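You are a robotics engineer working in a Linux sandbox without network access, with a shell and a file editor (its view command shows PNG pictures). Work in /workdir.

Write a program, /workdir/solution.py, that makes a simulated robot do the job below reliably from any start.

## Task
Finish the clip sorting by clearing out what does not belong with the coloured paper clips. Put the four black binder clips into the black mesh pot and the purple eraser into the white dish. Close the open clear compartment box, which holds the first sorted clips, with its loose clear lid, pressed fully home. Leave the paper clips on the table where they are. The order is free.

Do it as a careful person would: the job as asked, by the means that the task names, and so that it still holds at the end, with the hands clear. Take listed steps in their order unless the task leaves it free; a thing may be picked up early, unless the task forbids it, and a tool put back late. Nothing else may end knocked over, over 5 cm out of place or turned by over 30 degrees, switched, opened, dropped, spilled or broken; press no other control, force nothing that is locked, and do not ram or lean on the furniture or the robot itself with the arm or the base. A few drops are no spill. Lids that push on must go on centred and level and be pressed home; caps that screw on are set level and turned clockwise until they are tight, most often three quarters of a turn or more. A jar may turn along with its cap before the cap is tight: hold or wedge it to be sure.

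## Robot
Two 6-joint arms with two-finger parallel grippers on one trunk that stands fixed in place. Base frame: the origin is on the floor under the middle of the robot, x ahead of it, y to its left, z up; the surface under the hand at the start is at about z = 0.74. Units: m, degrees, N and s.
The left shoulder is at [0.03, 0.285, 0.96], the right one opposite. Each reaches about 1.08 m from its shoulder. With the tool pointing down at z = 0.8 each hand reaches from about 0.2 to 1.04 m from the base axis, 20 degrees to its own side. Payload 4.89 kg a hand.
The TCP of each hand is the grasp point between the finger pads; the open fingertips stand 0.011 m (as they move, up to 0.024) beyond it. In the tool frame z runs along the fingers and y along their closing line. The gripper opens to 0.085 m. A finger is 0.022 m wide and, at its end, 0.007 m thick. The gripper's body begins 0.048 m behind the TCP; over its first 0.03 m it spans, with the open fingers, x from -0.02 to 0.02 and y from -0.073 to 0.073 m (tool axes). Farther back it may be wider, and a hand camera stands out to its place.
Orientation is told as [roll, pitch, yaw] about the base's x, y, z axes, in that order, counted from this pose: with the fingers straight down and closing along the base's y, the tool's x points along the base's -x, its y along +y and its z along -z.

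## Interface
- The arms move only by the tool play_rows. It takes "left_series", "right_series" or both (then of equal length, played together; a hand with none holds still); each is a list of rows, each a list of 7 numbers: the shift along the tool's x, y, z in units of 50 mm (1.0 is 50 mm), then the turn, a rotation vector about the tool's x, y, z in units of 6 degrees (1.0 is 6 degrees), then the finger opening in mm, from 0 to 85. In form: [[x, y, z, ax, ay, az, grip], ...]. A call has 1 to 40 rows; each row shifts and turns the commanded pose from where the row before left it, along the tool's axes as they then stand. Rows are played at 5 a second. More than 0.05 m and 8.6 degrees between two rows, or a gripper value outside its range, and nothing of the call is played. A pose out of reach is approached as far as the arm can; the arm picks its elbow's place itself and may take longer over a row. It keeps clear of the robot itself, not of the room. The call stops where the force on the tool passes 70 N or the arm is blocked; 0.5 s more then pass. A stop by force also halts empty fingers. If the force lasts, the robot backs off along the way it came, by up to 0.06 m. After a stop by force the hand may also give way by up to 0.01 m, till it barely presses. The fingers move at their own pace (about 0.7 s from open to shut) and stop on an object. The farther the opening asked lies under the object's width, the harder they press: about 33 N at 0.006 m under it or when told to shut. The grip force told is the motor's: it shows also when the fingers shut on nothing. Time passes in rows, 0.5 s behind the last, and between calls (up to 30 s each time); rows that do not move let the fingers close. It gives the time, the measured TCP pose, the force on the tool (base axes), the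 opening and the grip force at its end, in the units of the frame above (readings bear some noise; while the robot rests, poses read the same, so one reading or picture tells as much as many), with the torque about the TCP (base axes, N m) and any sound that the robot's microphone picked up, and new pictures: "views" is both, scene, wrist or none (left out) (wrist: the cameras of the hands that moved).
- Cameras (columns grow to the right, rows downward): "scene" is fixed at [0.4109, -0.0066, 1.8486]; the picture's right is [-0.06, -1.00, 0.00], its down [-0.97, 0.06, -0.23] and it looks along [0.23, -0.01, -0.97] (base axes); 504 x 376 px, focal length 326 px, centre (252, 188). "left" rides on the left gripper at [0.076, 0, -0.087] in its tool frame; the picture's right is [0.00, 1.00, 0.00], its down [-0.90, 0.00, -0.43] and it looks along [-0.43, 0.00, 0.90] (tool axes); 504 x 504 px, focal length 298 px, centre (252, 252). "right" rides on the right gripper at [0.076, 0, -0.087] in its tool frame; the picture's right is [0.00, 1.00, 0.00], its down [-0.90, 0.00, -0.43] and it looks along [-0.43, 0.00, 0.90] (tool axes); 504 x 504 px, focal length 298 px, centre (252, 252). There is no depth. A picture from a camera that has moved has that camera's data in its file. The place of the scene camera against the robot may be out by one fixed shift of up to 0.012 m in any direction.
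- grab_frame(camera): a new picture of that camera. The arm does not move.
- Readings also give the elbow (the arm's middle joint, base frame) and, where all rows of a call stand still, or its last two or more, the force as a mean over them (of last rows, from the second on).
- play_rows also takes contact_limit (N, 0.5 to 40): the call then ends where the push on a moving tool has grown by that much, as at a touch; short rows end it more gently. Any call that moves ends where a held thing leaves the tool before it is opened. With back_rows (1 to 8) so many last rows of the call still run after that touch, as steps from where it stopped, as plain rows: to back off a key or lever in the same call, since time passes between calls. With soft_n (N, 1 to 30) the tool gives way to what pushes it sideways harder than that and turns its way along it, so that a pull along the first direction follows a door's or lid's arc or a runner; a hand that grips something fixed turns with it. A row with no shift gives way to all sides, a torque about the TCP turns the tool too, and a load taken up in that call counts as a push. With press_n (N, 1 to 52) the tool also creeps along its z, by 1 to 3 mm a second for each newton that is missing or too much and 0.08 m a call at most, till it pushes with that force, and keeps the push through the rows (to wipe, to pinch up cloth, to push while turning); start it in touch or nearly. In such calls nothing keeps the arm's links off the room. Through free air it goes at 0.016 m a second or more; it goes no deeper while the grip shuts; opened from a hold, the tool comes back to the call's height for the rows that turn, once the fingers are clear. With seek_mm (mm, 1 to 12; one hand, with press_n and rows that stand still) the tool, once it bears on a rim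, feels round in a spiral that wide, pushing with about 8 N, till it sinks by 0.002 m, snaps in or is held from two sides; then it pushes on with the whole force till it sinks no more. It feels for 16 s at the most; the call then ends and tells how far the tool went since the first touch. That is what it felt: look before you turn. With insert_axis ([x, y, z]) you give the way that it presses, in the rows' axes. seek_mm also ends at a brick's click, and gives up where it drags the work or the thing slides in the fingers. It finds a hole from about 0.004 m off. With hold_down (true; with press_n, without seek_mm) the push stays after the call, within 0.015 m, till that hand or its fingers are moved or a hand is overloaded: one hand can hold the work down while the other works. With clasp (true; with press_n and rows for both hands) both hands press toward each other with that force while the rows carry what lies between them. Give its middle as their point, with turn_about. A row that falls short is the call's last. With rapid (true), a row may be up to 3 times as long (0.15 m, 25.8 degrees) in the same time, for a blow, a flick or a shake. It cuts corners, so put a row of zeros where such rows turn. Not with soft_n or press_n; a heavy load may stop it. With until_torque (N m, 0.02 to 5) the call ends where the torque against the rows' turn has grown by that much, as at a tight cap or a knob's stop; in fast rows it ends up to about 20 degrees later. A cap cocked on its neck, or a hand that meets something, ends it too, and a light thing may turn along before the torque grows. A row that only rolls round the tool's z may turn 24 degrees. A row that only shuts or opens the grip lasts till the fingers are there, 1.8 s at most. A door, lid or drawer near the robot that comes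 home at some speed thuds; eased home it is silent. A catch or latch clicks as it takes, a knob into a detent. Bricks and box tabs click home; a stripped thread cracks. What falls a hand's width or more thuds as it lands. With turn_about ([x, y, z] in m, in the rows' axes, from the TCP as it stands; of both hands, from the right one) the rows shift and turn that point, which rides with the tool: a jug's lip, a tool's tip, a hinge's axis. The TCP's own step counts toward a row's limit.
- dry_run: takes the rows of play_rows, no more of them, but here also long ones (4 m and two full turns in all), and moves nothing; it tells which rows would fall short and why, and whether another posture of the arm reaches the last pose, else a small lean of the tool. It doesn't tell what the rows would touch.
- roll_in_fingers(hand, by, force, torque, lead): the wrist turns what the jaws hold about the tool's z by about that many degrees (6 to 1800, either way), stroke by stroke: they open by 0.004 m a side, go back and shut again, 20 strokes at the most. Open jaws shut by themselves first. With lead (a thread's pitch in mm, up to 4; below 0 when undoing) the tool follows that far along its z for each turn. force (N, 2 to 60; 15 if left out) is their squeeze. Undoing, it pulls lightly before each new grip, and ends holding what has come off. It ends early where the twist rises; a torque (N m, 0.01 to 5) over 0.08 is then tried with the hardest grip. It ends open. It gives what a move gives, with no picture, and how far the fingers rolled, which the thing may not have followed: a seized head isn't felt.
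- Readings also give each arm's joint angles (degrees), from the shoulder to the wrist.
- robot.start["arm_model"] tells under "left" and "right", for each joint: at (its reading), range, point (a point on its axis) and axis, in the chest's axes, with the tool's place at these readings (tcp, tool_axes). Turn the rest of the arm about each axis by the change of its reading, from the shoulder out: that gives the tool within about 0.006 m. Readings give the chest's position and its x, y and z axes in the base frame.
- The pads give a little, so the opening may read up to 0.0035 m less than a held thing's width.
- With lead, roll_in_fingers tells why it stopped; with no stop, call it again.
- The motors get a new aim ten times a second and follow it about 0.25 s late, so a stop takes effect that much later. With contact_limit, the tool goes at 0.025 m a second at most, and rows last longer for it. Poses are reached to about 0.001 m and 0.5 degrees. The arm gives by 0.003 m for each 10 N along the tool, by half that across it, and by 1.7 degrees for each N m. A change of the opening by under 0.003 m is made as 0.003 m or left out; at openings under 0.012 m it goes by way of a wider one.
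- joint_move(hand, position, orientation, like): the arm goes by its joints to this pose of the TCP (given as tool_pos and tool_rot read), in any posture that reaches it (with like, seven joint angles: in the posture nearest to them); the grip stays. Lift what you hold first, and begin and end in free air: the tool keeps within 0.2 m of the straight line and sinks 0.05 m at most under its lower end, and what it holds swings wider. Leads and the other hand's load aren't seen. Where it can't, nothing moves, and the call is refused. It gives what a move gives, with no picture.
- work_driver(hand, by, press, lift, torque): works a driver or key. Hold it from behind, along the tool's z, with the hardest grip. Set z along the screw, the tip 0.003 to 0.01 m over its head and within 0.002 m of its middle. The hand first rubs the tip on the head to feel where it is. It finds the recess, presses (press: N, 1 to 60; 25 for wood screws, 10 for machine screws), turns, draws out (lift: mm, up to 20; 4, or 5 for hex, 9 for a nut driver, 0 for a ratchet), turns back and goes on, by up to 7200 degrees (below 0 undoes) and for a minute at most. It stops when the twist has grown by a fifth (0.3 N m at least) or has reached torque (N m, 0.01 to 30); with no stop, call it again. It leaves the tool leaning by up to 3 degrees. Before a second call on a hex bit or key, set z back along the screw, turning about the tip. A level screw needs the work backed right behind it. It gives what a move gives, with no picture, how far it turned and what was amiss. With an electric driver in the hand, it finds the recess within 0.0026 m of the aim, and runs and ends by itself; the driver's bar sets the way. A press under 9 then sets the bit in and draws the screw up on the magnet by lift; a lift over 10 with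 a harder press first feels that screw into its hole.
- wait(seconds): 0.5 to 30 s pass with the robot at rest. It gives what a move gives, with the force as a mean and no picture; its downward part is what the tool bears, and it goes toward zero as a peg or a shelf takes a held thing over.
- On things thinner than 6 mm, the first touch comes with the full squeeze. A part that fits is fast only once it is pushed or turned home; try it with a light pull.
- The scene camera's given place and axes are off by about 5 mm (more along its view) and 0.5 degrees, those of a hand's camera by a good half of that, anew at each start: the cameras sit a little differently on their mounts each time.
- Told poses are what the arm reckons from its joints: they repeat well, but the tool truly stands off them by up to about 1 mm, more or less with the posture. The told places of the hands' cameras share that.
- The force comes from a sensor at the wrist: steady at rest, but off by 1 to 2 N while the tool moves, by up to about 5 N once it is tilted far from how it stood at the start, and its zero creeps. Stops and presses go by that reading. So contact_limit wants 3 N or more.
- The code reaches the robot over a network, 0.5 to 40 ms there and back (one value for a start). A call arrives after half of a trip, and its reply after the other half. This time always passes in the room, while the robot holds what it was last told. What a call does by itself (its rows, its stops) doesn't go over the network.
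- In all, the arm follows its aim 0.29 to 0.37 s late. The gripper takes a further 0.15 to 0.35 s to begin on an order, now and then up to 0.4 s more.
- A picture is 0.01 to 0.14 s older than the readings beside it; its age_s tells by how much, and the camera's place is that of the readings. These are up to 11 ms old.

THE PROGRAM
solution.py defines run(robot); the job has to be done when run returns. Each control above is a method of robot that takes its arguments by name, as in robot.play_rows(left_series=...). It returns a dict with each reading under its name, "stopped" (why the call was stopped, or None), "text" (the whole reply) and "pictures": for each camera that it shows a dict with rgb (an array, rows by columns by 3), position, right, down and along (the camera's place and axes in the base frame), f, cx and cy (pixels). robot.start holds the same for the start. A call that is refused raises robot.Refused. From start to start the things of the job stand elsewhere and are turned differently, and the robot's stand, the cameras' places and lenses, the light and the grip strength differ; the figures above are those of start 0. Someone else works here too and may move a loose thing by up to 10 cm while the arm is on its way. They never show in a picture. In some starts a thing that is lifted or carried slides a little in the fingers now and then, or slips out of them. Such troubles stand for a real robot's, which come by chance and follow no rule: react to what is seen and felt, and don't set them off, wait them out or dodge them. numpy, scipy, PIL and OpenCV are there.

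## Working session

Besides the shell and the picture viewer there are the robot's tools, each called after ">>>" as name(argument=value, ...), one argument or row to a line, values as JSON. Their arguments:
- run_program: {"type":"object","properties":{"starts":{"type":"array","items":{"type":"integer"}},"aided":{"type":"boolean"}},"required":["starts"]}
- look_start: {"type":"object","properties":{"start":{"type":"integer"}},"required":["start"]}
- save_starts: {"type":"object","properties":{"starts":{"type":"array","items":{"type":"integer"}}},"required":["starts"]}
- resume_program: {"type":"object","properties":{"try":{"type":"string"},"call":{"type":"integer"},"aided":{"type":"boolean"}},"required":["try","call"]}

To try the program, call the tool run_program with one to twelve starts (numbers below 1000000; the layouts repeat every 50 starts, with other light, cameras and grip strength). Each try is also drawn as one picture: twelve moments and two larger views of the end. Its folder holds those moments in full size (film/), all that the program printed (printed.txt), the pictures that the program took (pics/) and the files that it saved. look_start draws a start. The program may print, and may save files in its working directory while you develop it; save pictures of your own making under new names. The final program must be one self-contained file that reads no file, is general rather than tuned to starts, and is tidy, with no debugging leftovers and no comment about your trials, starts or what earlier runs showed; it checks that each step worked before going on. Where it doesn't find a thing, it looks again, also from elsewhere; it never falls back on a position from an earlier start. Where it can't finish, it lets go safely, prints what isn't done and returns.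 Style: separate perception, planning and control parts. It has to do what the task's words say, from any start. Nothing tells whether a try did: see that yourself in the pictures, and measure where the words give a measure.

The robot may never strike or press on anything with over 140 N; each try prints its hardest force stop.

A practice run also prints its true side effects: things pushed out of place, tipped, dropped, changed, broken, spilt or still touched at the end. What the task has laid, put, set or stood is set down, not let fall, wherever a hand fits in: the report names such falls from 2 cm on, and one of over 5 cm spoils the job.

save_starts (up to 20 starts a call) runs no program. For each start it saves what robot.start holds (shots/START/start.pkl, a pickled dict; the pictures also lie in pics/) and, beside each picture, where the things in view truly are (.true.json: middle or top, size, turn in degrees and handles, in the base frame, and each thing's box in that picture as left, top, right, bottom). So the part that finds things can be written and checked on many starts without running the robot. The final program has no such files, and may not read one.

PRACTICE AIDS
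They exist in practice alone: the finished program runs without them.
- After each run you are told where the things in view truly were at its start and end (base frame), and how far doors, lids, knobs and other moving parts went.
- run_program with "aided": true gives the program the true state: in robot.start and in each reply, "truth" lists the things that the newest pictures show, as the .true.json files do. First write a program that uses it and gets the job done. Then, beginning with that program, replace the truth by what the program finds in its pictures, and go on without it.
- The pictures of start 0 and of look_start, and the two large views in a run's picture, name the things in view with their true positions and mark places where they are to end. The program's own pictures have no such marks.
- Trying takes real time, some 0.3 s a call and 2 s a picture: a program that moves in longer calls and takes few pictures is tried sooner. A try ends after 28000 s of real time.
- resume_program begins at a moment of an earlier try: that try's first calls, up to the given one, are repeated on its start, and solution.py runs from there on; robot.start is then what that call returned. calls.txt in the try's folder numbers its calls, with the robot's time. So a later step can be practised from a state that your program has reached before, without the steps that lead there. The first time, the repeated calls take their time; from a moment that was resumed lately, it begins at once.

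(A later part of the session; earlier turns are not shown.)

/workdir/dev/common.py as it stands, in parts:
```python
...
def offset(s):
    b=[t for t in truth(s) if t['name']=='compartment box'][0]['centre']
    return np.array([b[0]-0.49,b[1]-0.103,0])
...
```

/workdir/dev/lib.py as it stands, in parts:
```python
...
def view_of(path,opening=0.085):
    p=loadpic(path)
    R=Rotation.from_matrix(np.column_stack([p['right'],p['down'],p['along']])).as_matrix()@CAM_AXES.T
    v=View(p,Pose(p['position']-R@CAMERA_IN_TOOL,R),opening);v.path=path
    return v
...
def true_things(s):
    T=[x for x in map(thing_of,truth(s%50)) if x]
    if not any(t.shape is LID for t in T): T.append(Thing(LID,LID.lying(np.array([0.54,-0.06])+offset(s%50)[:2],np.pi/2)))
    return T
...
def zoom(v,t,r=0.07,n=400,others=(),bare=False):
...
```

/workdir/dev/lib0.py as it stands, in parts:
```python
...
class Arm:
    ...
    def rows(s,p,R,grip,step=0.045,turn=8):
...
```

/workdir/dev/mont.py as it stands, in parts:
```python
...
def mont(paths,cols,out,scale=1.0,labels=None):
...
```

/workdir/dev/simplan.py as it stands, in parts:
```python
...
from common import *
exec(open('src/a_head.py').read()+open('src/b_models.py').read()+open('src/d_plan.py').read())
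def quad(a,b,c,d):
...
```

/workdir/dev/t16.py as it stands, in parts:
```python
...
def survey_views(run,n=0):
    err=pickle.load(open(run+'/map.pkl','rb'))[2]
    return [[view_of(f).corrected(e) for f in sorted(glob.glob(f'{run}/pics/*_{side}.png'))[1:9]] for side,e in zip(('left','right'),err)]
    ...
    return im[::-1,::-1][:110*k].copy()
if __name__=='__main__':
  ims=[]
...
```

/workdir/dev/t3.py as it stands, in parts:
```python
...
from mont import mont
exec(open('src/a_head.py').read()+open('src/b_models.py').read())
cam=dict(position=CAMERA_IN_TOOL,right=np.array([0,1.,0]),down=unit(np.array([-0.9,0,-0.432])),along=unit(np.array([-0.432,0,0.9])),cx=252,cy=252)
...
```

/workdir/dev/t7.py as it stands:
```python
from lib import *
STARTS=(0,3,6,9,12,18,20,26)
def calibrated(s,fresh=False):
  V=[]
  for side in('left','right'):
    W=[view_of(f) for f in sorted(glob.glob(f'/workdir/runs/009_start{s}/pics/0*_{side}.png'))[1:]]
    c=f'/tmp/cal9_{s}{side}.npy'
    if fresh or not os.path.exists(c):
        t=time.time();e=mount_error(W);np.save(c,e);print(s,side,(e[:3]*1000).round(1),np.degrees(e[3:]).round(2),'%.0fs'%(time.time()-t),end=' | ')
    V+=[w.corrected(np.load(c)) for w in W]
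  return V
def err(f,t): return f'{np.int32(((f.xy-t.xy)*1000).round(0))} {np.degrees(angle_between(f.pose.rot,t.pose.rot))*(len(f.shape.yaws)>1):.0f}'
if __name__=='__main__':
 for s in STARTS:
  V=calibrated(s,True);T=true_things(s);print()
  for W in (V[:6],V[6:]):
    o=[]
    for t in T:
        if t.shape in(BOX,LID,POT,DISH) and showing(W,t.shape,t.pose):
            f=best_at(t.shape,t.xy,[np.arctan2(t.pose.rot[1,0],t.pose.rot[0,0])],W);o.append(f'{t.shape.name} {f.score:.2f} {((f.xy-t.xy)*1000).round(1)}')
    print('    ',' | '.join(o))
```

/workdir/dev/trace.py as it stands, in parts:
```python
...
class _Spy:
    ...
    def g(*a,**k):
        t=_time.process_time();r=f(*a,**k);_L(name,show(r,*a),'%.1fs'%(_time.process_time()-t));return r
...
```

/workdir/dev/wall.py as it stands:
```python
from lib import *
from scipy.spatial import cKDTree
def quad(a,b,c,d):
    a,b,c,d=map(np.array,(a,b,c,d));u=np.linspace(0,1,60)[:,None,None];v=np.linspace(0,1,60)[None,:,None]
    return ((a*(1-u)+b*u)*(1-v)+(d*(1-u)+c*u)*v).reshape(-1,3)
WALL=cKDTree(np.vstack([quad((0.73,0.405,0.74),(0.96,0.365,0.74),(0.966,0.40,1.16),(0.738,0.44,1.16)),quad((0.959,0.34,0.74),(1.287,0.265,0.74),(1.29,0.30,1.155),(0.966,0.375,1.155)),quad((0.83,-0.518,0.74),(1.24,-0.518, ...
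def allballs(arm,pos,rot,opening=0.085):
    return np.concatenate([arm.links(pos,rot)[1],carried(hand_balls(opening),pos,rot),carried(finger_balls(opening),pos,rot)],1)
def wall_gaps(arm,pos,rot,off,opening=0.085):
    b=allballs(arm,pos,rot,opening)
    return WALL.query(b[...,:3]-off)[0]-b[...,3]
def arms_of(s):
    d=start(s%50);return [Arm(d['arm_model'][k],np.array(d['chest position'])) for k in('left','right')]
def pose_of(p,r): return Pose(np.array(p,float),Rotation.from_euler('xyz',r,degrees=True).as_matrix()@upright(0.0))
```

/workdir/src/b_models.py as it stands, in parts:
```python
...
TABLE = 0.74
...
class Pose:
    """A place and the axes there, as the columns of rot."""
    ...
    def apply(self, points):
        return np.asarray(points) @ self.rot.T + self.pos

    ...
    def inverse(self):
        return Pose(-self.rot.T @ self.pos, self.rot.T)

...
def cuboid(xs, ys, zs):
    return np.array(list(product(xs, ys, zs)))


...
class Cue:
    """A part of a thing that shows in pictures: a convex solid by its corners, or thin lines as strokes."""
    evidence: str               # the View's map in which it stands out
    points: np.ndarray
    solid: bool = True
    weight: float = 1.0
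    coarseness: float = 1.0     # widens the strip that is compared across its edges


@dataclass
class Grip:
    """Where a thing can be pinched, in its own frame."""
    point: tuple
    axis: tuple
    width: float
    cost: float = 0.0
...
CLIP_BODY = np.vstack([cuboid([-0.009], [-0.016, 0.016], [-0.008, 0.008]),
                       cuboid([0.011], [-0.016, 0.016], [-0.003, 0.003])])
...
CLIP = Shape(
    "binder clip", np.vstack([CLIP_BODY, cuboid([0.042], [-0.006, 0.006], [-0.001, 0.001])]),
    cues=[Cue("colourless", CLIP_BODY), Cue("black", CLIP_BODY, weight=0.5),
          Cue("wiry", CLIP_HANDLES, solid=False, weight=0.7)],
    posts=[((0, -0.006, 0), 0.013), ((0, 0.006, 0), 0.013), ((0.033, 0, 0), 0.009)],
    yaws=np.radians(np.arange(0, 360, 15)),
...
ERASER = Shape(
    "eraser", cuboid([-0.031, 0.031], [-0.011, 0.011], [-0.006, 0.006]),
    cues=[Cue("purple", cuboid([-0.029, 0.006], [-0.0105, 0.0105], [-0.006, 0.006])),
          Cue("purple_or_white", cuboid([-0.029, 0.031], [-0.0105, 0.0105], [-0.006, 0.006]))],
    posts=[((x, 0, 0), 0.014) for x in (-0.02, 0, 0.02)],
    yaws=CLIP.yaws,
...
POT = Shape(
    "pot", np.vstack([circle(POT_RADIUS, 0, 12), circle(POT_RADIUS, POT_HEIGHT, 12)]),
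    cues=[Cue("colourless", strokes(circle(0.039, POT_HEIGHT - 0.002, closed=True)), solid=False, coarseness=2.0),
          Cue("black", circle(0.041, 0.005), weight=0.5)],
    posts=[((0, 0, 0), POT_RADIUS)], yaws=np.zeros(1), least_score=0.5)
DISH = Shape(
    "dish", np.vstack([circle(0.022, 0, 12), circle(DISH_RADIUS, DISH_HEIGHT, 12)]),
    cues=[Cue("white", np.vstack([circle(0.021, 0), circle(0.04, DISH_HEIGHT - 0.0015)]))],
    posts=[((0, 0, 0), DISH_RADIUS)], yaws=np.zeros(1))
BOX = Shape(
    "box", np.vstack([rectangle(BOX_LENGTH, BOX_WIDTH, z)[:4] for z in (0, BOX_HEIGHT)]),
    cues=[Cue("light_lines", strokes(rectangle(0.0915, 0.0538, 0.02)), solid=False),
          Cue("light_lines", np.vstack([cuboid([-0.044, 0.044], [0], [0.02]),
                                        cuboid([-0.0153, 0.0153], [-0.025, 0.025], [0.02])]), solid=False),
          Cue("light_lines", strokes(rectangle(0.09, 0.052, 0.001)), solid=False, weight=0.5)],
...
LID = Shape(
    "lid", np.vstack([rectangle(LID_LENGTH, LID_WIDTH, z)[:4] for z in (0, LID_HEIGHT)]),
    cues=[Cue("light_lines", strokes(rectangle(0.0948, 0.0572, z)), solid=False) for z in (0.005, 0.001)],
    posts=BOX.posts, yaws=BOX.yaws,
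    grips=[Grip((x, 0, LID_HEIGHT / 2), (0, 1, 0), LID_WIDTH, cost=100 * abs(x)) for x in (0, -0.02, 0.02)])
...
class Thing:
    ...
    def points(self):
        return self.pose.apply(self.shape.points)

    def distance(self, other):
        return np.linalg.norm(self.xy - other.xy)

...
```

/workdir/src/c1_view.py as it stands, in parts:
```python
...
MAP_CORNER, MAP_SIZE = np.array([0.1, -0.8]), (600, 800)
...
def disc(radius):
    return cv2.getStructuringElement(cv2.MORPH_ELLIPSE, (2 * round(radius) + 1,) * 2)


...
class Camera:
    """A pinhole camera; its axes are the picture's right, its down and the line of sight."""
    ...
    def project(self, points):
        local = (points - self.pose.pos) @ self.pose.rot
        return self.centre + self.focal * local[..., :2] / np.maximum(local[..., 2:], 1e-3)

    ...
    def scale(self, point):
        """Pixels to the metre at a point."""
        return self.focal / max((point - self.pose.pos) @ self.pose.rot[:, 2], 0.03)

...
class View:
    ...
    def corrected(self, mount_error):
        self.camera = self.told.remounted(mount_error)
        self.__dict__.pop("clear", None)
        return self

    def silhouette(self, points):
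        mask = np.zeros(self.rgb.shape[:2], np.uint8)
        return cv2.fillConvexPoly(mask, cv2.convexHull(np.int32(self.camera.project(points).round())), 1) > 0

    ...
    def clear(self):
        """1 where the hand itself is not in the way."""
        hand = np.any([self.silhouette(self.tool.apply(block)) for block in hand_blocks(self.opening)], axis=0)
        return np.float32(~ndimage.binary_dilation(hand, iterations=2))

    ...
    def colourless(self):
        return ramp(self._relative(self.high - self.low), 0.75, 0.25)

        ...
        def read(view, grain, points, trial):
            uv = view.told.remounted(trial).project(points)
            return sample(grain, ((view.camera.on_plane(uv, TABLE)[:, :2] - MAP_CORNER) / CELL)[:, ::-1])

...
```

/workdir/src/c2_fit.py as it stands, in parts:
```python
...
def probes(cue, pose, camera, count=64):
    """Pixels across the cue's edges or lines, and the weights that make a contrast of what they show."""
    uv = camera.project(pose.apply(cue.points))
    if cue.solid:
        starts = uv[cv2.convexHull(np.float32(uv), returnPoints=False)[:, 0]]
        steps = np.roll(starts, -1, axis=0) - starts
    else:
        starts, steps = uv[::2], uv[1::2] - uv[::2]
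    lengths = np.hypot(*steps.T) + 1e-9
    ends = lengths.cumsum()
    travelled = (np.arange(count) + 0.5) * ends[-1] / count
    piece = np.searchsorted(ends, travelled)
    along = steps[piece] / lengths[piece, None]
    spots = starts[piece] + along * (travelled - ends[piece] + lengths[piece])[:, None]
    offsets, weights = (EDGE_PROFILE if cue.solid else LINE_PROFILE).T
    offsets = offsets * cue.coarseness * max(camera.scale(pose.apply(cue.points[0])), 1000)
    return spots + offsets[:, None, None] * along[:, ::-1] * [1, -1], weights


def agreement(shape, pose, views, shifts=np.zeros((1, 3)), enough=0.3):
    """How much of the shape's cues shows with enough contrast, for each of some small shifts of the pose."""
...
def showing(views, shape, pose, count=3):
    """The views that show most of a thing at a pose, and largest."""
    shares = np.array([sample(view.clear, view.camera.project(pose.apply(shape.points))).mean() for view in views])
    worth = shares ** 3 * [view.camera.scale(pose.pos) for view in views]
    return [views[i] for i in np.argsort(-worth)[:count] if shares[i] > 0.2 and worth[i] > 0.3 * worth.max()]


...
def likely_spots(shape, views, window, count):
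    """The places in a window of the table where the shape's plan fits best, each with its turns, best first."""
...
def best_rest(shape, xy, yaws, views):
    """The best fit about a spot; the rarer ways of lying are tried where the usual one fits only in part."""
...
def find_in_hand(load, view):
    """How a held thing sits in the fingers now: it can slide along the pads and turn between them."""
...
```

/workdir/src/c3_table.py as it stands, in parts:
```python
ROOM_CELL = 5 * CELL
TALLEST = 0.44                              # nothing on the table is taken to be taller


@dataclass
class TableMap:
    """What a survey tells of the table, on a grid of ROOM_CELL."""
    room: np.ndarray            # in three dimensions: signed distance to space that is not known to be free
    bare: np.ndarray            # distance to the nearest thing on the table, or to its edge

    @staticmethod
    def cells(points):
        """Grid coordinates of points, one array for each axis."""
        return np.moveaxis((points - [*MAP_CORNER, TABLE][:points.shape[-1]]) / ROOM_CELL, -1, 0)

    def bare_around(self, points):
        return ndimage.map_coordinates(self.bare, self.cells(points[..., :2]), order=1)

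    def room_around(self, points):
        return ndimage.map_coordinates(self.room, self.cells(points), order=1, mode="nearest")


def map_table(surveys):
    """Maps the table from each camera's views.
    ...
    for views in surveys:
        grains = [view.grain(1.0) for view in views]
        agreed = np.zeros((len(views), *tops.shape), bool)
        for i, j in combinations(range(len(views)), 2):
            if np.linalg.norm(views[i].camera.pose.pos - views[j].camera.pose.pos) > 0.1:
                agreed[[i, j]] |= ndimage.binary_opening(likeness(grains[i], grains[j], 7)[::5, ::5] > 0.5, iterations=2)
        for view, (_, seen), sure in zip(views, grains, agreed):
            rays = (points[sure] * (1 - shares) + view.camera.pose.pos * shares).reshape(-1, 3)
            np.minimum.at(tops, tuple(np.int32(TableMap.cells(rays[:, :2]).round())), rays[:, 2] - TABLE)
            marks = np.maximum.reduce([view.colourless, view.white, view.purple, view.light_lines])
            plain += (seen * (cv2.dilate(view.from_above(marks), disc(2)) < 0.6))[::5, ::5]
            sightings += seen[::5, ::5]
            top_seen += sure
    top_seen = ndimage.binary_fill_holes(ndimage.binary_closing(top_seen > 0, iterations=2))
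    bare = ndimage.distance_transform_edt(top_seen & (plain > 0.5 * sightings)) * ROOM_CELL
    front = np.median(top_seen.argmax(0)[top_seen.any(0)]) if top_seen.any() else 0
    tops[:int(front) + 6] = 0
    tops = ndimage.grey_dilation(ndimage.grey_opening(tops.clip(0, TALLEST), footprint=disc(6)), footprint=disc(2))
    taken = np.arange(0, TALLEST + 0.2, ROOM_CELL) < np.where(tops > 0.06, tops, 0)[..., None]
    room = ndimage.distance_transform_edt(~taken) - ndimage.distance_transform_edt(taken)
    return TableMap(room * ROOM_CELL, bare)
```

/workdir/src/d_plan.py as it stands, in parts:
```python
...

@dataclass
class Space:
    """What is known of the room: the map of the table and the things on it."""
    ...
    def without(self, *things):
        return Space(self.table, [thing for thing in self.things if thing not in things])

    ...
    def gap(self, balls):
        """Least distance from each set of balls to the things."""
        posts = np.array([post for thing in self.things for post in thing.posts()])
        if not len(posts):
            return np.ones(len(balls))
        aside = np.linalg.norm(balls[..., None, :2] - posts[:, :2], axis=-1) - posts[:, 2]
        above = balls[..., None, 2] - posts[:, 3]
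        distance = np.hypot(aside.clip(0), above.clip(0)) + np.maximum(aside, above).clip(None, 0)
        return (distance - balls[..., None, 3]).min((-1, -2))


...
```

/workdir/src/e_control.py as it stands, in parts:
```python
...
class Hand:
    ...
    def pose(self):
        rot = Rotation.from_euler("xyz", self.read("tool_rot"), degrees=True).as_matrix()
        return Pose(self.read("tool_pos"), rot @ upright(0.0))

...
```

View /workdir/view/h.png

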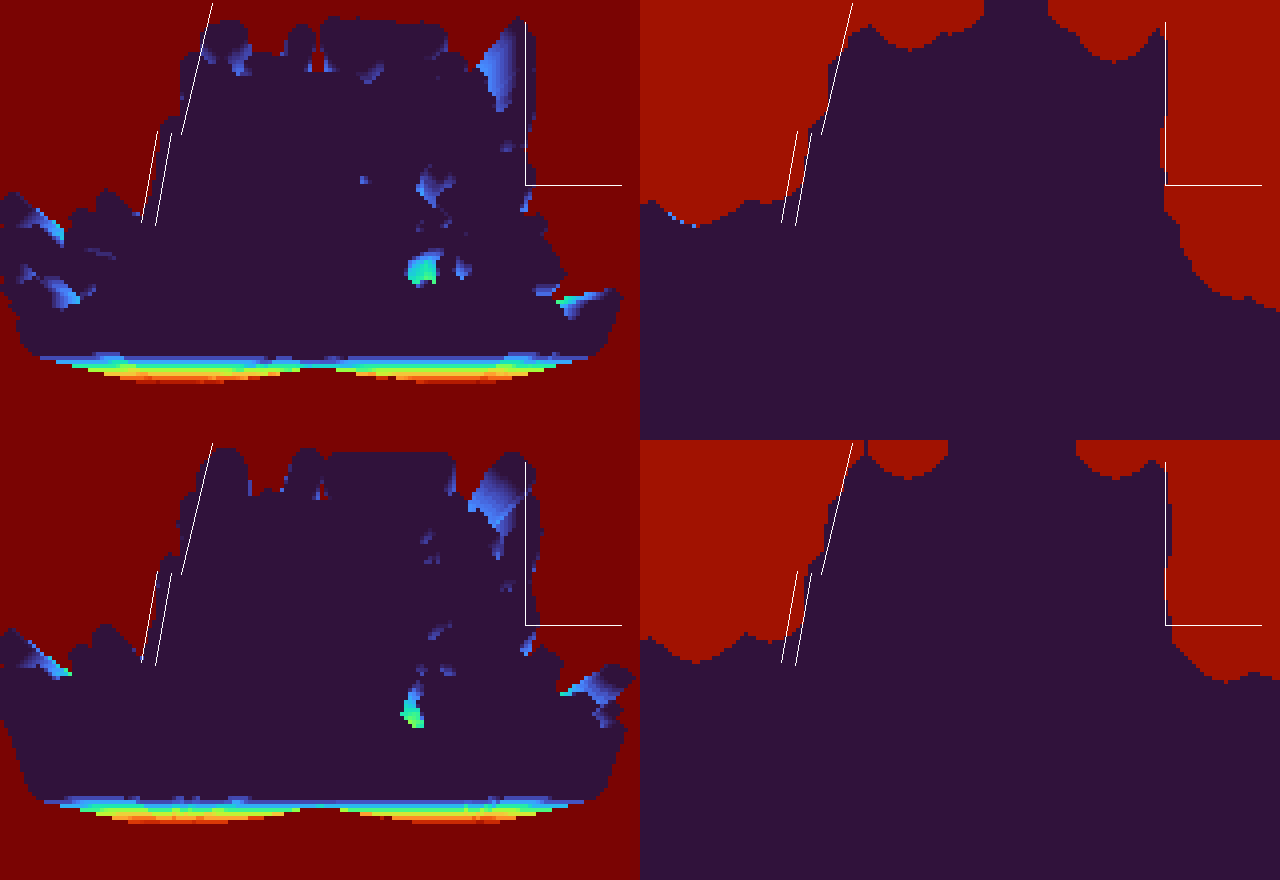

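View /workdir/view/g.png

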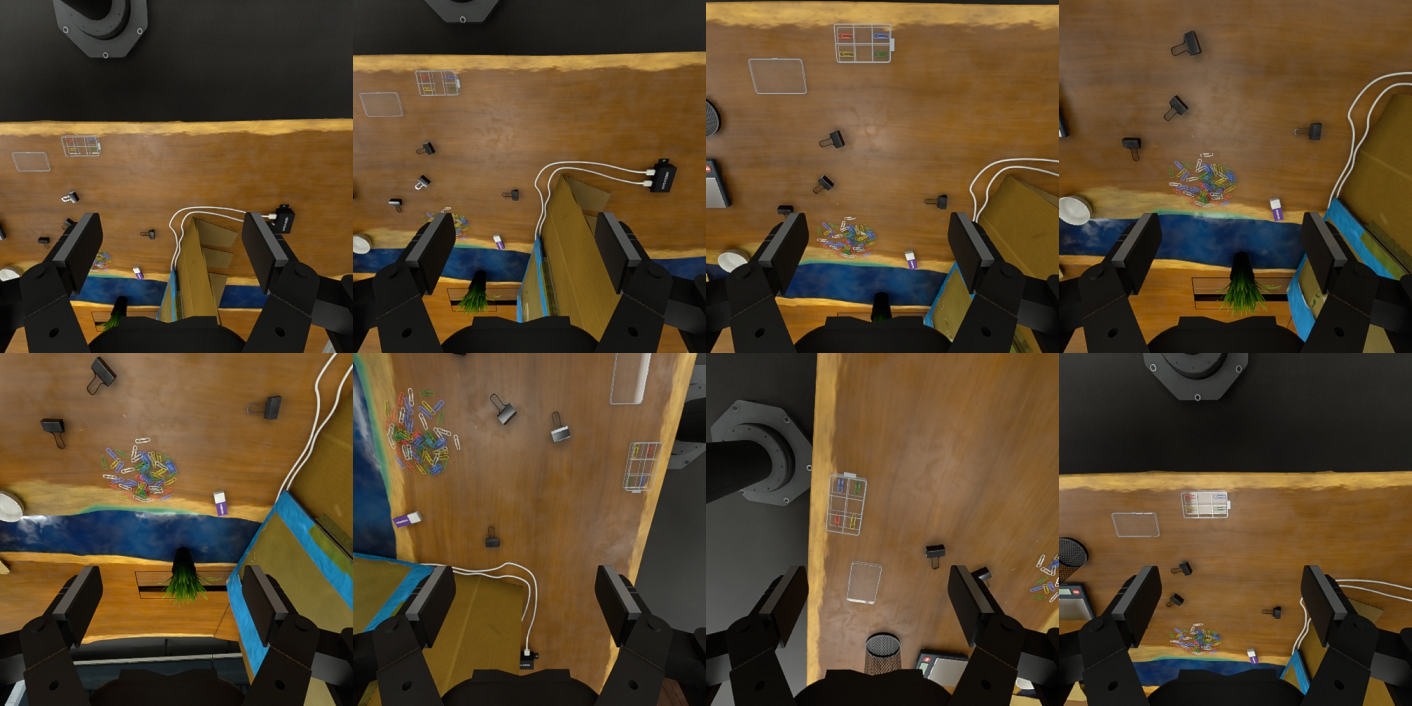

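```bash
cd /workdir; ls runs/010_start0/pics | grep png | tr '\n' ' '; echo; ls runs/010_start3/pics | grep png | tr '\n' ' ' | cut -c1-900; grep -c "pic " runs/010_start0/log.txt; grep -n "pic \|find_" runs/010_start3/log.txt | sed -n '17,75p' | cut -c1-70 | tr '\n' ' ' | sed 's/  */ /g' | cut -c1-2500
```

```text
000_left.png 000_right.png 000_scene.png 004_left.png 006_left.png 008_left.png 011_left.png 013_left.png 016_left.png 019_left.png 021_left.png 025_right.png 027_right.png 030_right.png 032_right.png 034_right.png 037_right.png 040_right.png 042_right.png 048_left.png 055_left.png 058_left.png 071_right.png 080_right.png 082_right.png 093_left.png 101_left.png 104_left.png 113_left.png 121_left.png 124_left.png 135_left.png 140_left.png 144_left.png 146_left.png 148_left.png 150_left.png 152_left.png 155_left.png 157_left.png 159_left.png 163_right.png 165_right.png 167_right.png 169_right.png 171_right.png 173_right.png 176_right.png 178_right.png 182_right.png 189_right.png 191_right.png 204_left.png 210_left.png 220_right.png 227_right.png 230_right.png 240_right.png 243_left.png 245_left.png 247_left.png 249_left.png 251_left.png 253_left.png 256_left.png 258_left.png 261_right.png 263_right.png 265_right.png 267_right.png 269_right.png 271_right.png 274_right.png 276_right.png 
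000_left.png 000_right.png 000_scene.png 004_left.png 006_left.png 008_left.png 011_left.png 013_left.png 016_left.png 019_left.png 021_left.png 025_right.png 027_right.png 030_right.png 032_right.png 034_right.png 037_right.png 040_right.png 042_right.png 048_left.png 057_left.png 061_left.png 077_right.png 085_right.png 087_right.png 099_right.png 105_right.png 108_right.png 119_left.png 126_left.png 131_left.png 141_left.png 147_left.png 150_left.png 158_left.png 165_left.png 175_right.png 182_right.png 186_right.png 192_right.png 197_left.png 199_left.png 201_left.png 203_left.png 205_left.png 207_left.png 210_left.png 212_left.png 215_right.png 217_right.png 219_right.png 221_right.png 223_right.png 226_right.png 228_right.png 230_right.png 236_left.png 238_left.png 242_left.png 244_left.png 246_left.png 248_left.png 250_left.png 252_left.png 254_left.png 257_left.png 260_right.png 
71
54: #38 pic left 58:find_again lid 0.88 [0.5403, -0.0595, 0.74] [90.0, 0.0, 0.0] moved 66: #46 pic left 70:find_in_hand lid 0.70 [0.5402, -0.0592, 0.7839] [89.9, -0.1, -0.0] 74: #49 pic left 77:find_in_hand lid 0.75 [0.491, 0.1009, 0.7851] [89.6, 0.6, 0.2] slid 78:find_again box 0.92 [0.4901, 0.1006, 0.74] [90.0, 0.0, 0.0] moved [ 94: #62 pic right 98:find_again binder clip 0.86 [0.6846, 0.0455, 0.7469] [106.2, 8.0, 0 105: #69 pic right 109:find_in_hand binder clip 0.99 [0.6854, 0.0455, 0.7917] [106.5, 7.5 112: #71 pic right 115:find_in_hand binder clip 0.70 [0.5987, -0.2786, 0.8653] [82.3, 7.2 116:find_again pot 0.86 [0.5992, -0.268, 0.74] [0.0, 0.0, 0.0] moved [ 128: #81 pic right 132:find_again binder clip 0.66 [0.8897, -0.1137, 0.7469] [-96.8, 8.0, 137: #86 pic right 141:find_in_hand binder clip 0.92 [0.8889, -0.1141, 0.792] [-96.7, 8.1 145: #89 pic right 149:find_in_hand binder clip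 0.85 [0.6006, -0.2595, 0.8681] [-105.0, 1 150:find_again pot 0.86 [0.5992, -0.2686, 0.74] [0.0, 0.0, 0.0] moved 162: #98 pic left 165:find_again binder clip 0.82 [0.8122, -0.0106, 0.7469] [87.8, 8.0, 172: #105 pic left 175:find_in_hand binder clip 0.88 [0.8129, -0.0111, 0.7921] [87.5, 8.1 180: #109 pic left 185:find_in_hand binder clip 0.77 [0.5968, -0.2769, 0.8639] [66.6, 6.4 186:find_again pot 0.85 [0.6004, -0.2688, 0.74] [0.0, 0.0, 0.0] moved 197: #118 pic left 199:find_again binder clip 0.96 [0.8571, 0.2354, 0.7469] [43.3, 8.0, 0 205: #124 pic left 207:find_in_hand binder clip 0.99 [0.8582, 0.2344, 0.7918] [43.1, 7.5, 210: #126 pic left 215:find_in_hand binder clip 0.59 [0.5898, -0.2699, 0.872] [7.0, 17.7, 216:find_again pot 0.81 [0.5996, -0.2688, 0.74] [0.0, 0.0, 0.0] moved 226: #133 pic left 228:find_again eraser 0.97 [0.9864, 0.1986, 0.746] [142.6, 0.0, 0.0] m 235: #140 pic left 237:find_in_hand eraser 0.98 [0.9859, 0.2001, 0.7912] [141.8, -0.5, -1 249: #148 pic right 251:find_again eraser 0.94 [0.7797, 0.1006, 0.746] [-179.4, 0.0, 0.0] 258: #155 pic right 260:find_in_hand eraser 0.82 [0.779, 0.1019, 0.7905] [-179.4, 3.8, -0. 264: #158 pic right 267:find_in_hand eraser 0.71 [0.7943, -0.1133, 0.7973] [165.7, 1.1, 0. 268:find_again dish 0.99 [0.7951, -0.1135, 0.74] [0.0, 0.0, 0.0] moved 274: #164 pic right 282: #168 pic left 284: #170 pic left 286: #172 pic left 288: #174 pic left 290: #176 pic left 292: #178 pic left 294: #180 pic left 296: #182 pic left 301: #185 pic right 303: #187 pic right 305: #189 pic right 307: #191 pic right 
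```

```bash
cd /workdir; df -h . | tail -1; du -sh runs/010_start0; cat > dev/looks.py <<'E'
from wall import *
import re,ast
SH={s.name:s for s in (CLIP,ERASER,POT,DISH,BOX,LID)}
def parse_thing(txt):
    m=re.match(r"(\D+?) (-?\d\.\d+) (\[.*?\]) (\[.*?\])",txt)
    return m and Thing(SH[m[1]],Pose(np.array(ast.literal_eval(m[3])),Rotation.from_euler('ZYX',ast.literal_eval(m[4]),degrees=True).as_matrix()),float(m[2]))
def looks(run):
    """list of dicts: call, view, fits [(kind,thing)], truth lines"""
    err=dict(zip(('left','right'),pickle.load(open(run+'/map.pkl','rb'))[2]))
    files={s:iter(sorted(glob.glob(f'{run}/pics/*_{s}.png'))[1:]) for s in err};w={'l':0.085,'r':0.085};out=[]
    for l in open(run+'/log.txt'):
        m=re.match(r"  #\d+ t\S+ (\w) rows.* w(\d\.\d+) ",l)
        if m: w[m[1]]=float(m[2])
        m=re.match(r"  #(\d+) pic (\w+)",l)
        if m:
            f=next(files[m[2]],None);o=w[m[2][0]];e=err[m[2]]
            out.append(dict(call=int(m[1]),side=m[2],get=(lambda f=f,o=o,e=e:view_of(f,o).corrected(e)),fits=[],truth=[]))
        m=re.match(r"(find_\w+) (.*)",l)
        if m: out[-1]['fits'].append((m[1],parse_thing(m[2])))
        if l.startswith('      truth'): out[-1]['truth'].append(l.strip()[6:])
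    return out
if __name__=='__main__':
    ims=[]
    for a in sys.argv[1:]:
        run,calls=a.split(':');L={l['call']:l for l in looks('runs/'+run)}
        for c in calls.split(','):
            l=L[int(c)];v=l['get']();T=[t for k,t in l['fits'] if t]
            im=zoom(v,T[0],0.06,340,T[1:]) if T else cv2.resize(v.rgb[...,::-1],(340,340))
            cv2.putText(im,f"{c} "+' '.join('%.2f'%t.score for t in T),(3,14),0,0.5,(0,255,255),1);ims.append(im)
    mont(ims,4,'view/g.png',1)
E
python3 dev/looks.py 010_start0:180,195,198,66 010_start3:81,126,158,164,98,62,155,89
```

```text
/dev/vda        252G  1.8G   80G   3% /
29M	runs/010_start0
```

View /workdir/view/g.png

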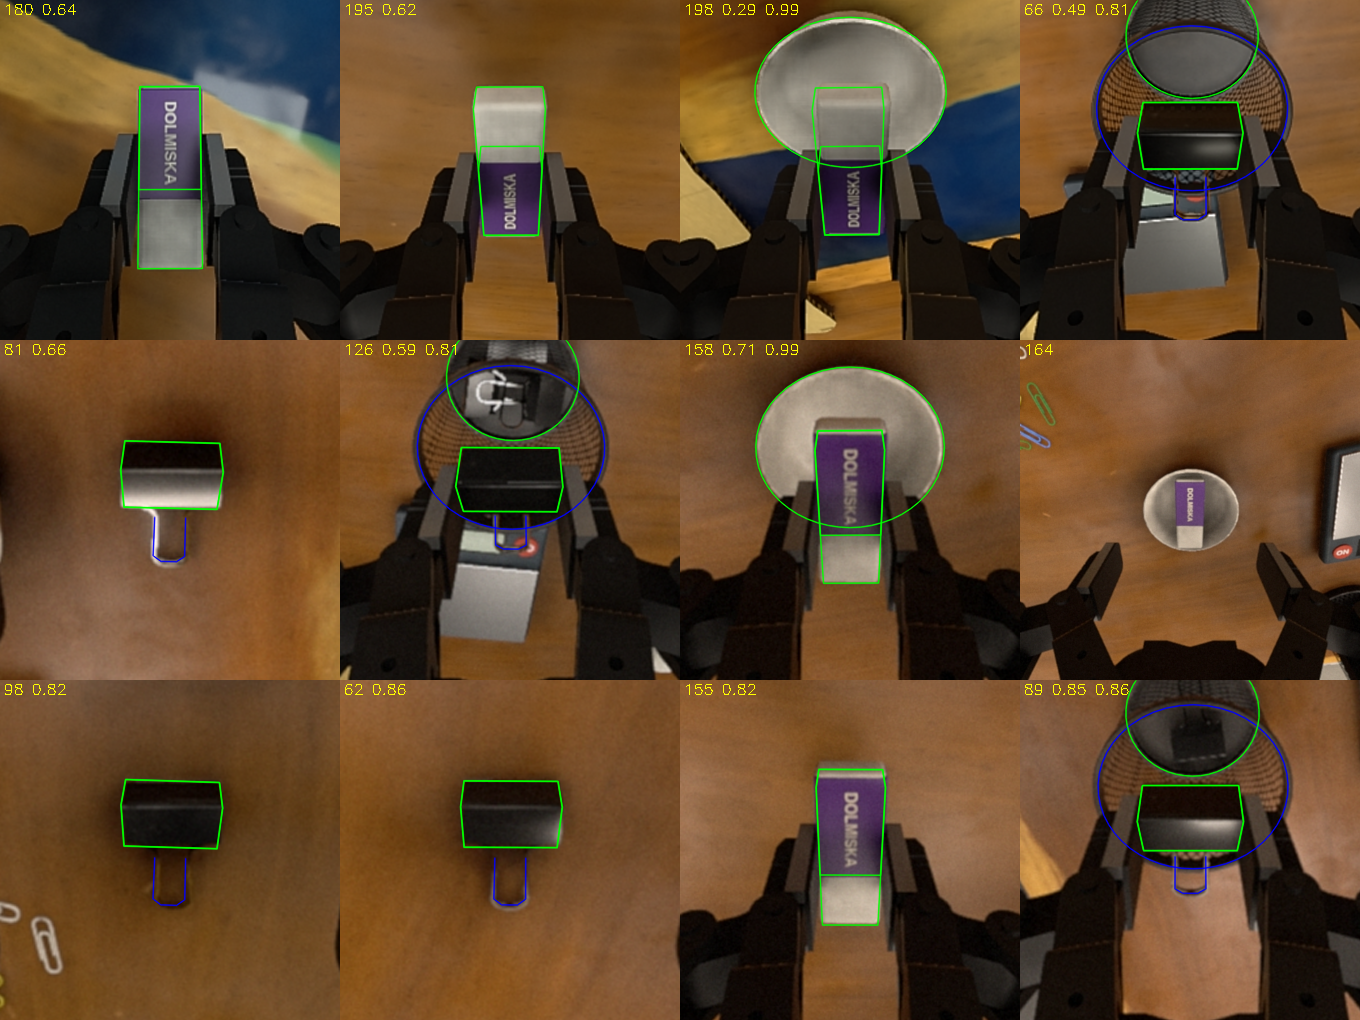

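```bash
cd /workdir; cat > dev/t17.py <<'E'
# candidate dataset for clips from surveys
from looks import *
from t7 import calibrated,STARTS
def surveys_of(run):
    L=looks(run);out=[];cur=[]
    for l in L:
        if not l['fits'] and l['get']().tool.pos[2]>0.95: cur.append(l)
        else: cur=[]
        if len(cur)==16: out.append(cur);cur=[]
    return out
def cands(views,T,clips):
    others=[t for t in T if t.shape in(POT,DISH,ERASER)]
    views=[v.without(*others) for v in views]
    found=[best_rest(CLIP,xy,yaws,views) for xy,yaws in likely_spots(CLIP,views,np.s_[:,:],14)]
    out=[]
    for f in found:
        d=min([f.distance(c) for c in clips]+[1])
        if f.score>0.45 and (d<0.008 or d>0.04): out.append((d<0.008,f.pose,f.score,showing(views,CLIP,f.pose)))
    return out
def crop(v,pose):
    # keep only what is needed
    return dict(cam=v.camera,clear=v.clear.astype(np.float16),**{k:getattr(v,k).astype(np.float16) for k in('colourless','black','wiry')})
if __name__=='__main__':
  D=[]
  for s in STARTS:
    T=true_things(s);D+=[(f'9_{s}',ok,(p.pos,p.rot),sc,[(v.path,v.camera.pose.pos,v.camera.pose.rot,v.opening) for v in V]) for ok,p,sc,V in cands(calibrated(s),T,[t for t in T if t.shape is CLIP])]
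  for s in (0,3):
    T=true_things(s)
    for k,S in enumerate(surveys_of(f'runs/010_start{s}')[:6]):
        if s==0 and k==1: continue
        D+=[(f'10_{s}_{k}',ok,(p.pos,p.rot),sc,[(v.path,v.camera.pose.pos,v.camera.pose.rot,v.opening) for v in V]) for ok,p,sc,V in cands([l['get']() for l in S],T,[t for t in T if t.shape is CLIP and k==0])]
  pickle.dump(D,open('/tmp/cands.pkl','wb'));print(len(D),sum(d[1] for d in D))
E
time python3 dev/t17.py
```

```text
159 40
real	3m20.958s
user	3m17.289s
sys	0m5.271s
```

```bash
cd /workdir; cat > dev/t18.py <<'E'
from looks import *
from functools import lru_cache
D=pickle.load(open('/tmp/cands.pkl','rb'))
def mk(path,pos,rot,o):
    v=view_of(path,o);v.camera=Camera(Pose(pos,rot),v.told.focal,v.told.centre);return v
def feats(pose,V):
    f=[agreement(CLIP,pose,V,enough=e)[0] for e in(0.3,0.6,1.0)]
    f+=[agreement(replace(CLIP,cues=[c]),pose,V,enough=e)[0] for c,e in zip(CLIP.cues,(0.6,0.6,0.3))]
    ins=[];ring=[]
    for v in V:
        m=v.silhouette(pose.apply(CLIP_BODY));k=v.camera.scale(pose.pos)
        i=cv2.erode(np.uint8(m),disc(0.0015*k))*v.clear>0;o=(cv2.dilate(np.uint8(m),disc(0.009*k))-cv2.dilate(np.uint8(m),disc(0.003*k)))*v.clear>0
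        ins+=list(v.colourless[i]);ring+=list(v.colourless[o])
    return f+[np.mean(ins),np.mean(ring)]
rows=[]
for tag,ok,p,sc,vs in D:
    V=[mk(*a) for a in vs];rows.append((tag,ok,p[0],p[1][2].round(1),feats(Pose(*p),V)))
for s in (0,3):
    for l in looks(f'runs/010_start{s}'):
        for k,t in l['fits']:
            if k=='find_again' and t and t.shape is CLIP: rows.append((f'close{s}_{l["call"]}',not(s==3 and l['call']>170),t.pose.pos,t.pose.rot[2].round(1),feats(t.pose,[l['get']()])))
pickle.dump(rows,open('/tmp/rows.pkl','wb'))
F=np.array([r[4] for r in rows]);ok=np.array([r[1] for r in rows])
np.set_printoptions(precision=2,suppress=True,linewidth=200)
print('e.3 e.6 e1 colourless black wiry inside ring')
print('true min',F[ok].min(0),'\nfalse max',F[~ok].max(0))
sc=F[:,1]*F[:,6]
for i in np.argsort(sc):
    if (ok[i] and sc[i]<np.sort(sc[ok])[6]) or (not ok[i] and sc[i]>np.sort(sc[~ok])[-16]): print(rows[i][0],ok[i],rows[i][2][:2],rows[i][3],F[i],'%.2f'%sc[i])
E
time python3 dev/t18.py 2>&1 | grep -v Warn
```

```text
e.3 e.6 e1 colourless black wiry inside ring
true min [0.66 0.52 0.36 0.66 0.34 0.39 0.91 0.02] 
false max [0.91 0.72 0.52 0.7  0.72 0.93 1.   0.62]
10_3_4 False [0.79 0.73] [-0.1  0.   1. ] [0.52 0.42 0.3  0.42 0.4  0.56 0.96 0.48] 0.40
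9_9 False [1.03 0.42] [1. 0. 0.] [0.77 0.55 0.37 0.52 0.53 0.88 0.74 0.29] 0.41
10_3_0 False [0.79 0.73] [-0.1  0.   1. ] [0.53 0.42 0.31 0.42 0.41 0.58 0.96 0.48] 0.41
9_6 False [1.18 0.21] [-0.1  0.   1. ] [0.6  0.47 0.34 0.56 0.58 0.36 0.87 0.19] 0.41
10_3_3 False [0.79 0.73] [-0.1  0.   1. ] [0.53 0.42 0.31 0.42 0.42 0.57 0.96 0.48] 0.41
9_26 False [ 0.99 -0.49] [0. 1. 0.] [0.53 0.43 0.31 0.49 0.49 0.19 0.95 0.35] 0.41
10_3_2 False [0.79 0.73] [-0.1  0.   1. ] [0.53 0.43 0.31 0.42 0.42 0.58 0.96 0.48] 0.41
9_20 False [0.71 0.65] [-0.1  0.   1. ] [0.59 0.45 0.32 0.43 0.51 0.66 0.95 0.49] 0.43
close3_312 False [1.08 0.34] [1. 0. 0.] [0.67 0.49 0.35 0.41 0.32 0.93 0.93 0.46] 0.46
9_26 True [ 0.78 -0.05] [-0.1  0.   1. ] [0.69 0.52 0.36 0.67 0.4  0.54 0.91 0.1 ] 0.47
9_18 False [ 1.28 -0.  ] [-0.1  0.   1. ] [0.69 0.56 0.41 0.69 0.69 0.39 0.92 0.16] 0.51
9_6 False [ 1.18 -0.05] [-0.1  0.   1. ] [0.69 0.54 0.39 0.64 0.65 0.44 0.95 0.19] 0.52
9_12 False [ 1.18 -0.05] [-0.1  0.   1. ] [0.68 0.54 0.39 0.65 0.66 0.42 0.96 0.19] 0.52
close3_81 True [ 0.89 -0.11] [-0.1  0.   1. ] [0.66 0.54 0.4  0.71 0.34 0.54 0.98 0.09] 0.53
9_26 False [0.71 0.66] [-0.1  0.   1. ] [0.74 0.55 0.38 0.47 0.53 0.73 0.98 0.39] 0.54
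9_26 True [ 0.84 -0.13] [-0.1  0.   1. ] [0.78 0.58 0.4  0.72 0.47 0.7  0.96 0.08] 0.56
9_3 True [0.86 0.24] [-0.1  0.   1. ] [0.77 0.61 0.44 0.78 0.79 0.39 0.93 0.03] 0.56
10_3_0 True [0.69 0.04] [-0.1  0.   1. ] [0.83 0.61 0.42 0.7  0.66 0.71 0.95 0.1 ] 0.58
10_3_0 True [ 0.81 -0.01] [-0.1  0.   1. ] [0.8  0.61 0.43 0.7  0.44 0.85 0.95 0.09] 0.58
9_18 False [0.66 0.7 ] [0. 1. 0.] [0.91 0.72 0.52 0.7  0.72 0.65 0.85 0.11] 0.61
9_26 False [0.75 0.65] [0. 1. 0.] [0.85 0.68 0.5  0.44 0.53 0.92 0.98 0.38] 0.67
real	0m14.198s
user	0m14.328s
sys	0m0.156s
```

```bash
cd /workdir; python3 - <<'E'
import re
p='src/c3_table.py';s=open(p).read()
s=s.replace('''    room: np.ndarray            # in three dimensions: signed distance to space that is not known to be free
''','''    room: np.ndarray            # signed distance to where tall things may stand
''')
s=s.replace('''        return np.moveaxis((points - [*MAP_CORNER, TABLE][:points.shape[-1]]) / ROOM_CELL, -1, 0)

    def bare_around(self, points):
        return ndimage.map_coordinates(self.bare, self.cells(points[..., :2]), order=1)

    def room_around(self, points):
        return ndimage.map_coordinates(self.room, self.cells(points), order=1, mode="nearest")
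''','''        return np.moveaxis((points[..., :2] - MAP_CORNER) / ROOM_CELL, -1, 0)

    def bare_around(self, points):
        return ndimage.map_coordinates(self.bare, self.cells(points), order=1)

    def room_around(self, points):
        aside = ndimage.map_coordinates(self.room, self.cells(points), order=1, mode="nearest")
        return box_distance(aside, points[..., 2] - TABLE - TALLEST)
''')
s=s.replace("TableMap.cells(rays[:, :2])","TableMap.cells(rays)")
i=s.index("    tops = ndimage.grey_dilation")
s=s[:i]+'''    unknown = tops > 0.2
    tall = ndimage.binary_dilation(ndimage.binary_opening(unknown, disc(6)), iterations=6, mask=unknown)
    room = ndimage.distance_transform_edt(~tall) - ndimage.distance_transform_edt(tall)
    return TableMap(room * ROOM_CELL - GRAIN_BLEED, bare)


'''
s=s.replace('''TALLEST = 0.44                              # nothing on the table is taken to be taller
''','''TALLEST = 0.44                              # nothing on the table is taken to be taller
GRAIN_BLEED = 0.035                         # how far matching grain seems to go on past the foot of a tall thing
''')
open(p,'w').write(s)
p='src/b_models.py';s=open(p).read()
s=s.replace('''@dataclass
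class Pose:''','''def box_distance(aside, above):
    """Signed distance to an upright solid, from how far a point is beside it and above it."""
    return np.hypot(aside.clip(0), above.clip(0)) + np.maximum(aside, above).clip(None, 0)


@dataclass
class Pose:''',1)
s=s.replace('''    coarseness: float = 1.0     # widens the strip that is compared across its edges
''','''    coarseness: float = 1.0     # widens the strip that is compared across its edges
    sleeve: bool = False        # a solid of which only the faces around the x axis show

    def shown_to(self, eye):
        if not self.sleeve:
            return self.points
        facing = (np.sign(self.points) * (eye - self.points))[:, 1:].max(1)
        return self.points[facing >= min(0, np.median(facing))]
''')
s=s.replace('''Cue("purple", cuboid([-0.029, 0.006], [-0.0105, 0.0105], [-0.006, 0.006])),''','''Cue("purple", cuboid([-0.029, 0.006], [-0.0105, 0.0105], [-0.006, 0.006]), sleeve=True),''')
open(p,'w').write(s)
p='src/c2_fit.py';s=open(p).read()
s=s.replace('''    uv = camera.project(pose.apply(cue.points))
    if cue.solid:''','''    uv = camera.project(pose.apply(cue.shown_to((camera.pose.pos - pose.pos) @ pose.rot)))
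    if cue.solid:''')
open(p,'w').write(s)
p='src/d_plan.py';s=open(p).read()
s=s.replace('''        distance = np.hypot(aside.clip(0), above.clip(0)) + np.maximum(aside, above).clip(None, 0)
        return (distance - balls[..., None, 3]).min((-1, -2))''','''        return (box_distance(aside, above) - balls[..., None, 3]).min((-1, -2))''')
open(p,'w').write(s)
E
cat > dev/t19.py <<'E'
from t17 import *
def show(M,off,k=3):
    im=cv2.resize(np.dstack([u8(M.bare/0.08),u8(M.bare>0,90),u8(M.room<0,200)]),None,fx=k,fy=k,interpolation=cv2.INTER_NEAREST)
    for l in (((0.73,0.405),(0.96,0.365)),((0.738,0.44),(0.966,0.40)),((0.959,0.34),(1.287,0.265)),((0.83,-0.518),(1.24,-0.518)),((0.83,-0.518),(0.83,-0.76))):
        c=TableMap.cells(np.array(l)+off[:2]).T[:,::-1]*k+k//2;cv2.polylines(im,[np.int32(c)],False,(255,255,255),1)
    return im[::-1,::-1][:105*k].copy()
ims=[]
for s in (0,3):
    for S in surveys_of(f'runs/010_start{s}')[:3]:
        V=[l['get']() for l in S];ims.append(show(map_table([V[:8],V[8:]]),offset(s)))
for s in STARTS[2:]:
    V=calibrated(s);ims.append(show(map_table([V[:6],V[6:]]),offset(s)))
mont(ims,3,'view/h.png',1)
E
python3 dev/t19.py; python3 - <<'E'
import sys;sys.path.insert(0,'/workdir/dev')
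from looks import *
for run,cs in(('010_start0',(173,174,180,188,189,195,198)),('010_start3',(133,140,148,155,158))):
  for l in looks('runs/'+run):
    if l['call'] in cs and l['fits']:
        t=l['fits'][0][1];v=l['get']();print(l['call'],l['fits'][0][0],t.score,round(agreement(ERASER,t.pose,[v])[0],2),end=' ')
        if l['fits'][0][0]=='find_in_hand':
            r=find_in_hand(Thing(ERASER,v.tool.inverse()@t.pose),v);print(round(r.score,2),(v.tool@r.pose).pos.round(4),[x for x in l['truth'] if 'eraser' in x],end='')
        print()
E
```

```text
174 find_again 0.95 0.95 
180 find_in_hand 0.64 0.61 0.62 [1.0006 0.2145 0.7902] ['eraser [1.001, 0.213, 0.79] -164.0 0']
189 find_again 0.9 0.91 
195 find_in_hand 0.62 0.7 0.76 [0.7414 0.1566 0.7906] ['eraser [0.74, 0.157, 0.791] -179.0 0']
198 find_in_hand 0.29 0.3 0.48 [ 0.9933 -0.2702  0.7994] ['eraser [0.993, -0.269, 0.8] 157.0 5']
133 find_again 0.97 0.97 
140 find_in_hand 0.98 0.98 0.98 [0.9857 0.2    0.7912] ['eraser [0.987, 0.199, 0.791] 142.0 0']
148 find_again 0.94 0.96 
155 find_in_hand 0.82 0.69 0.79 [0.7814 0.1021 0.7911] ['eraser [0.781, 0.1, 0.791] -179.0 0']
158 find_in_hand 0.71 0.42 0.57 [ 0.7956 -0.1136  0.7975] ['eraser [0.798, -0.116, 0.799] 165.0 5']
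```

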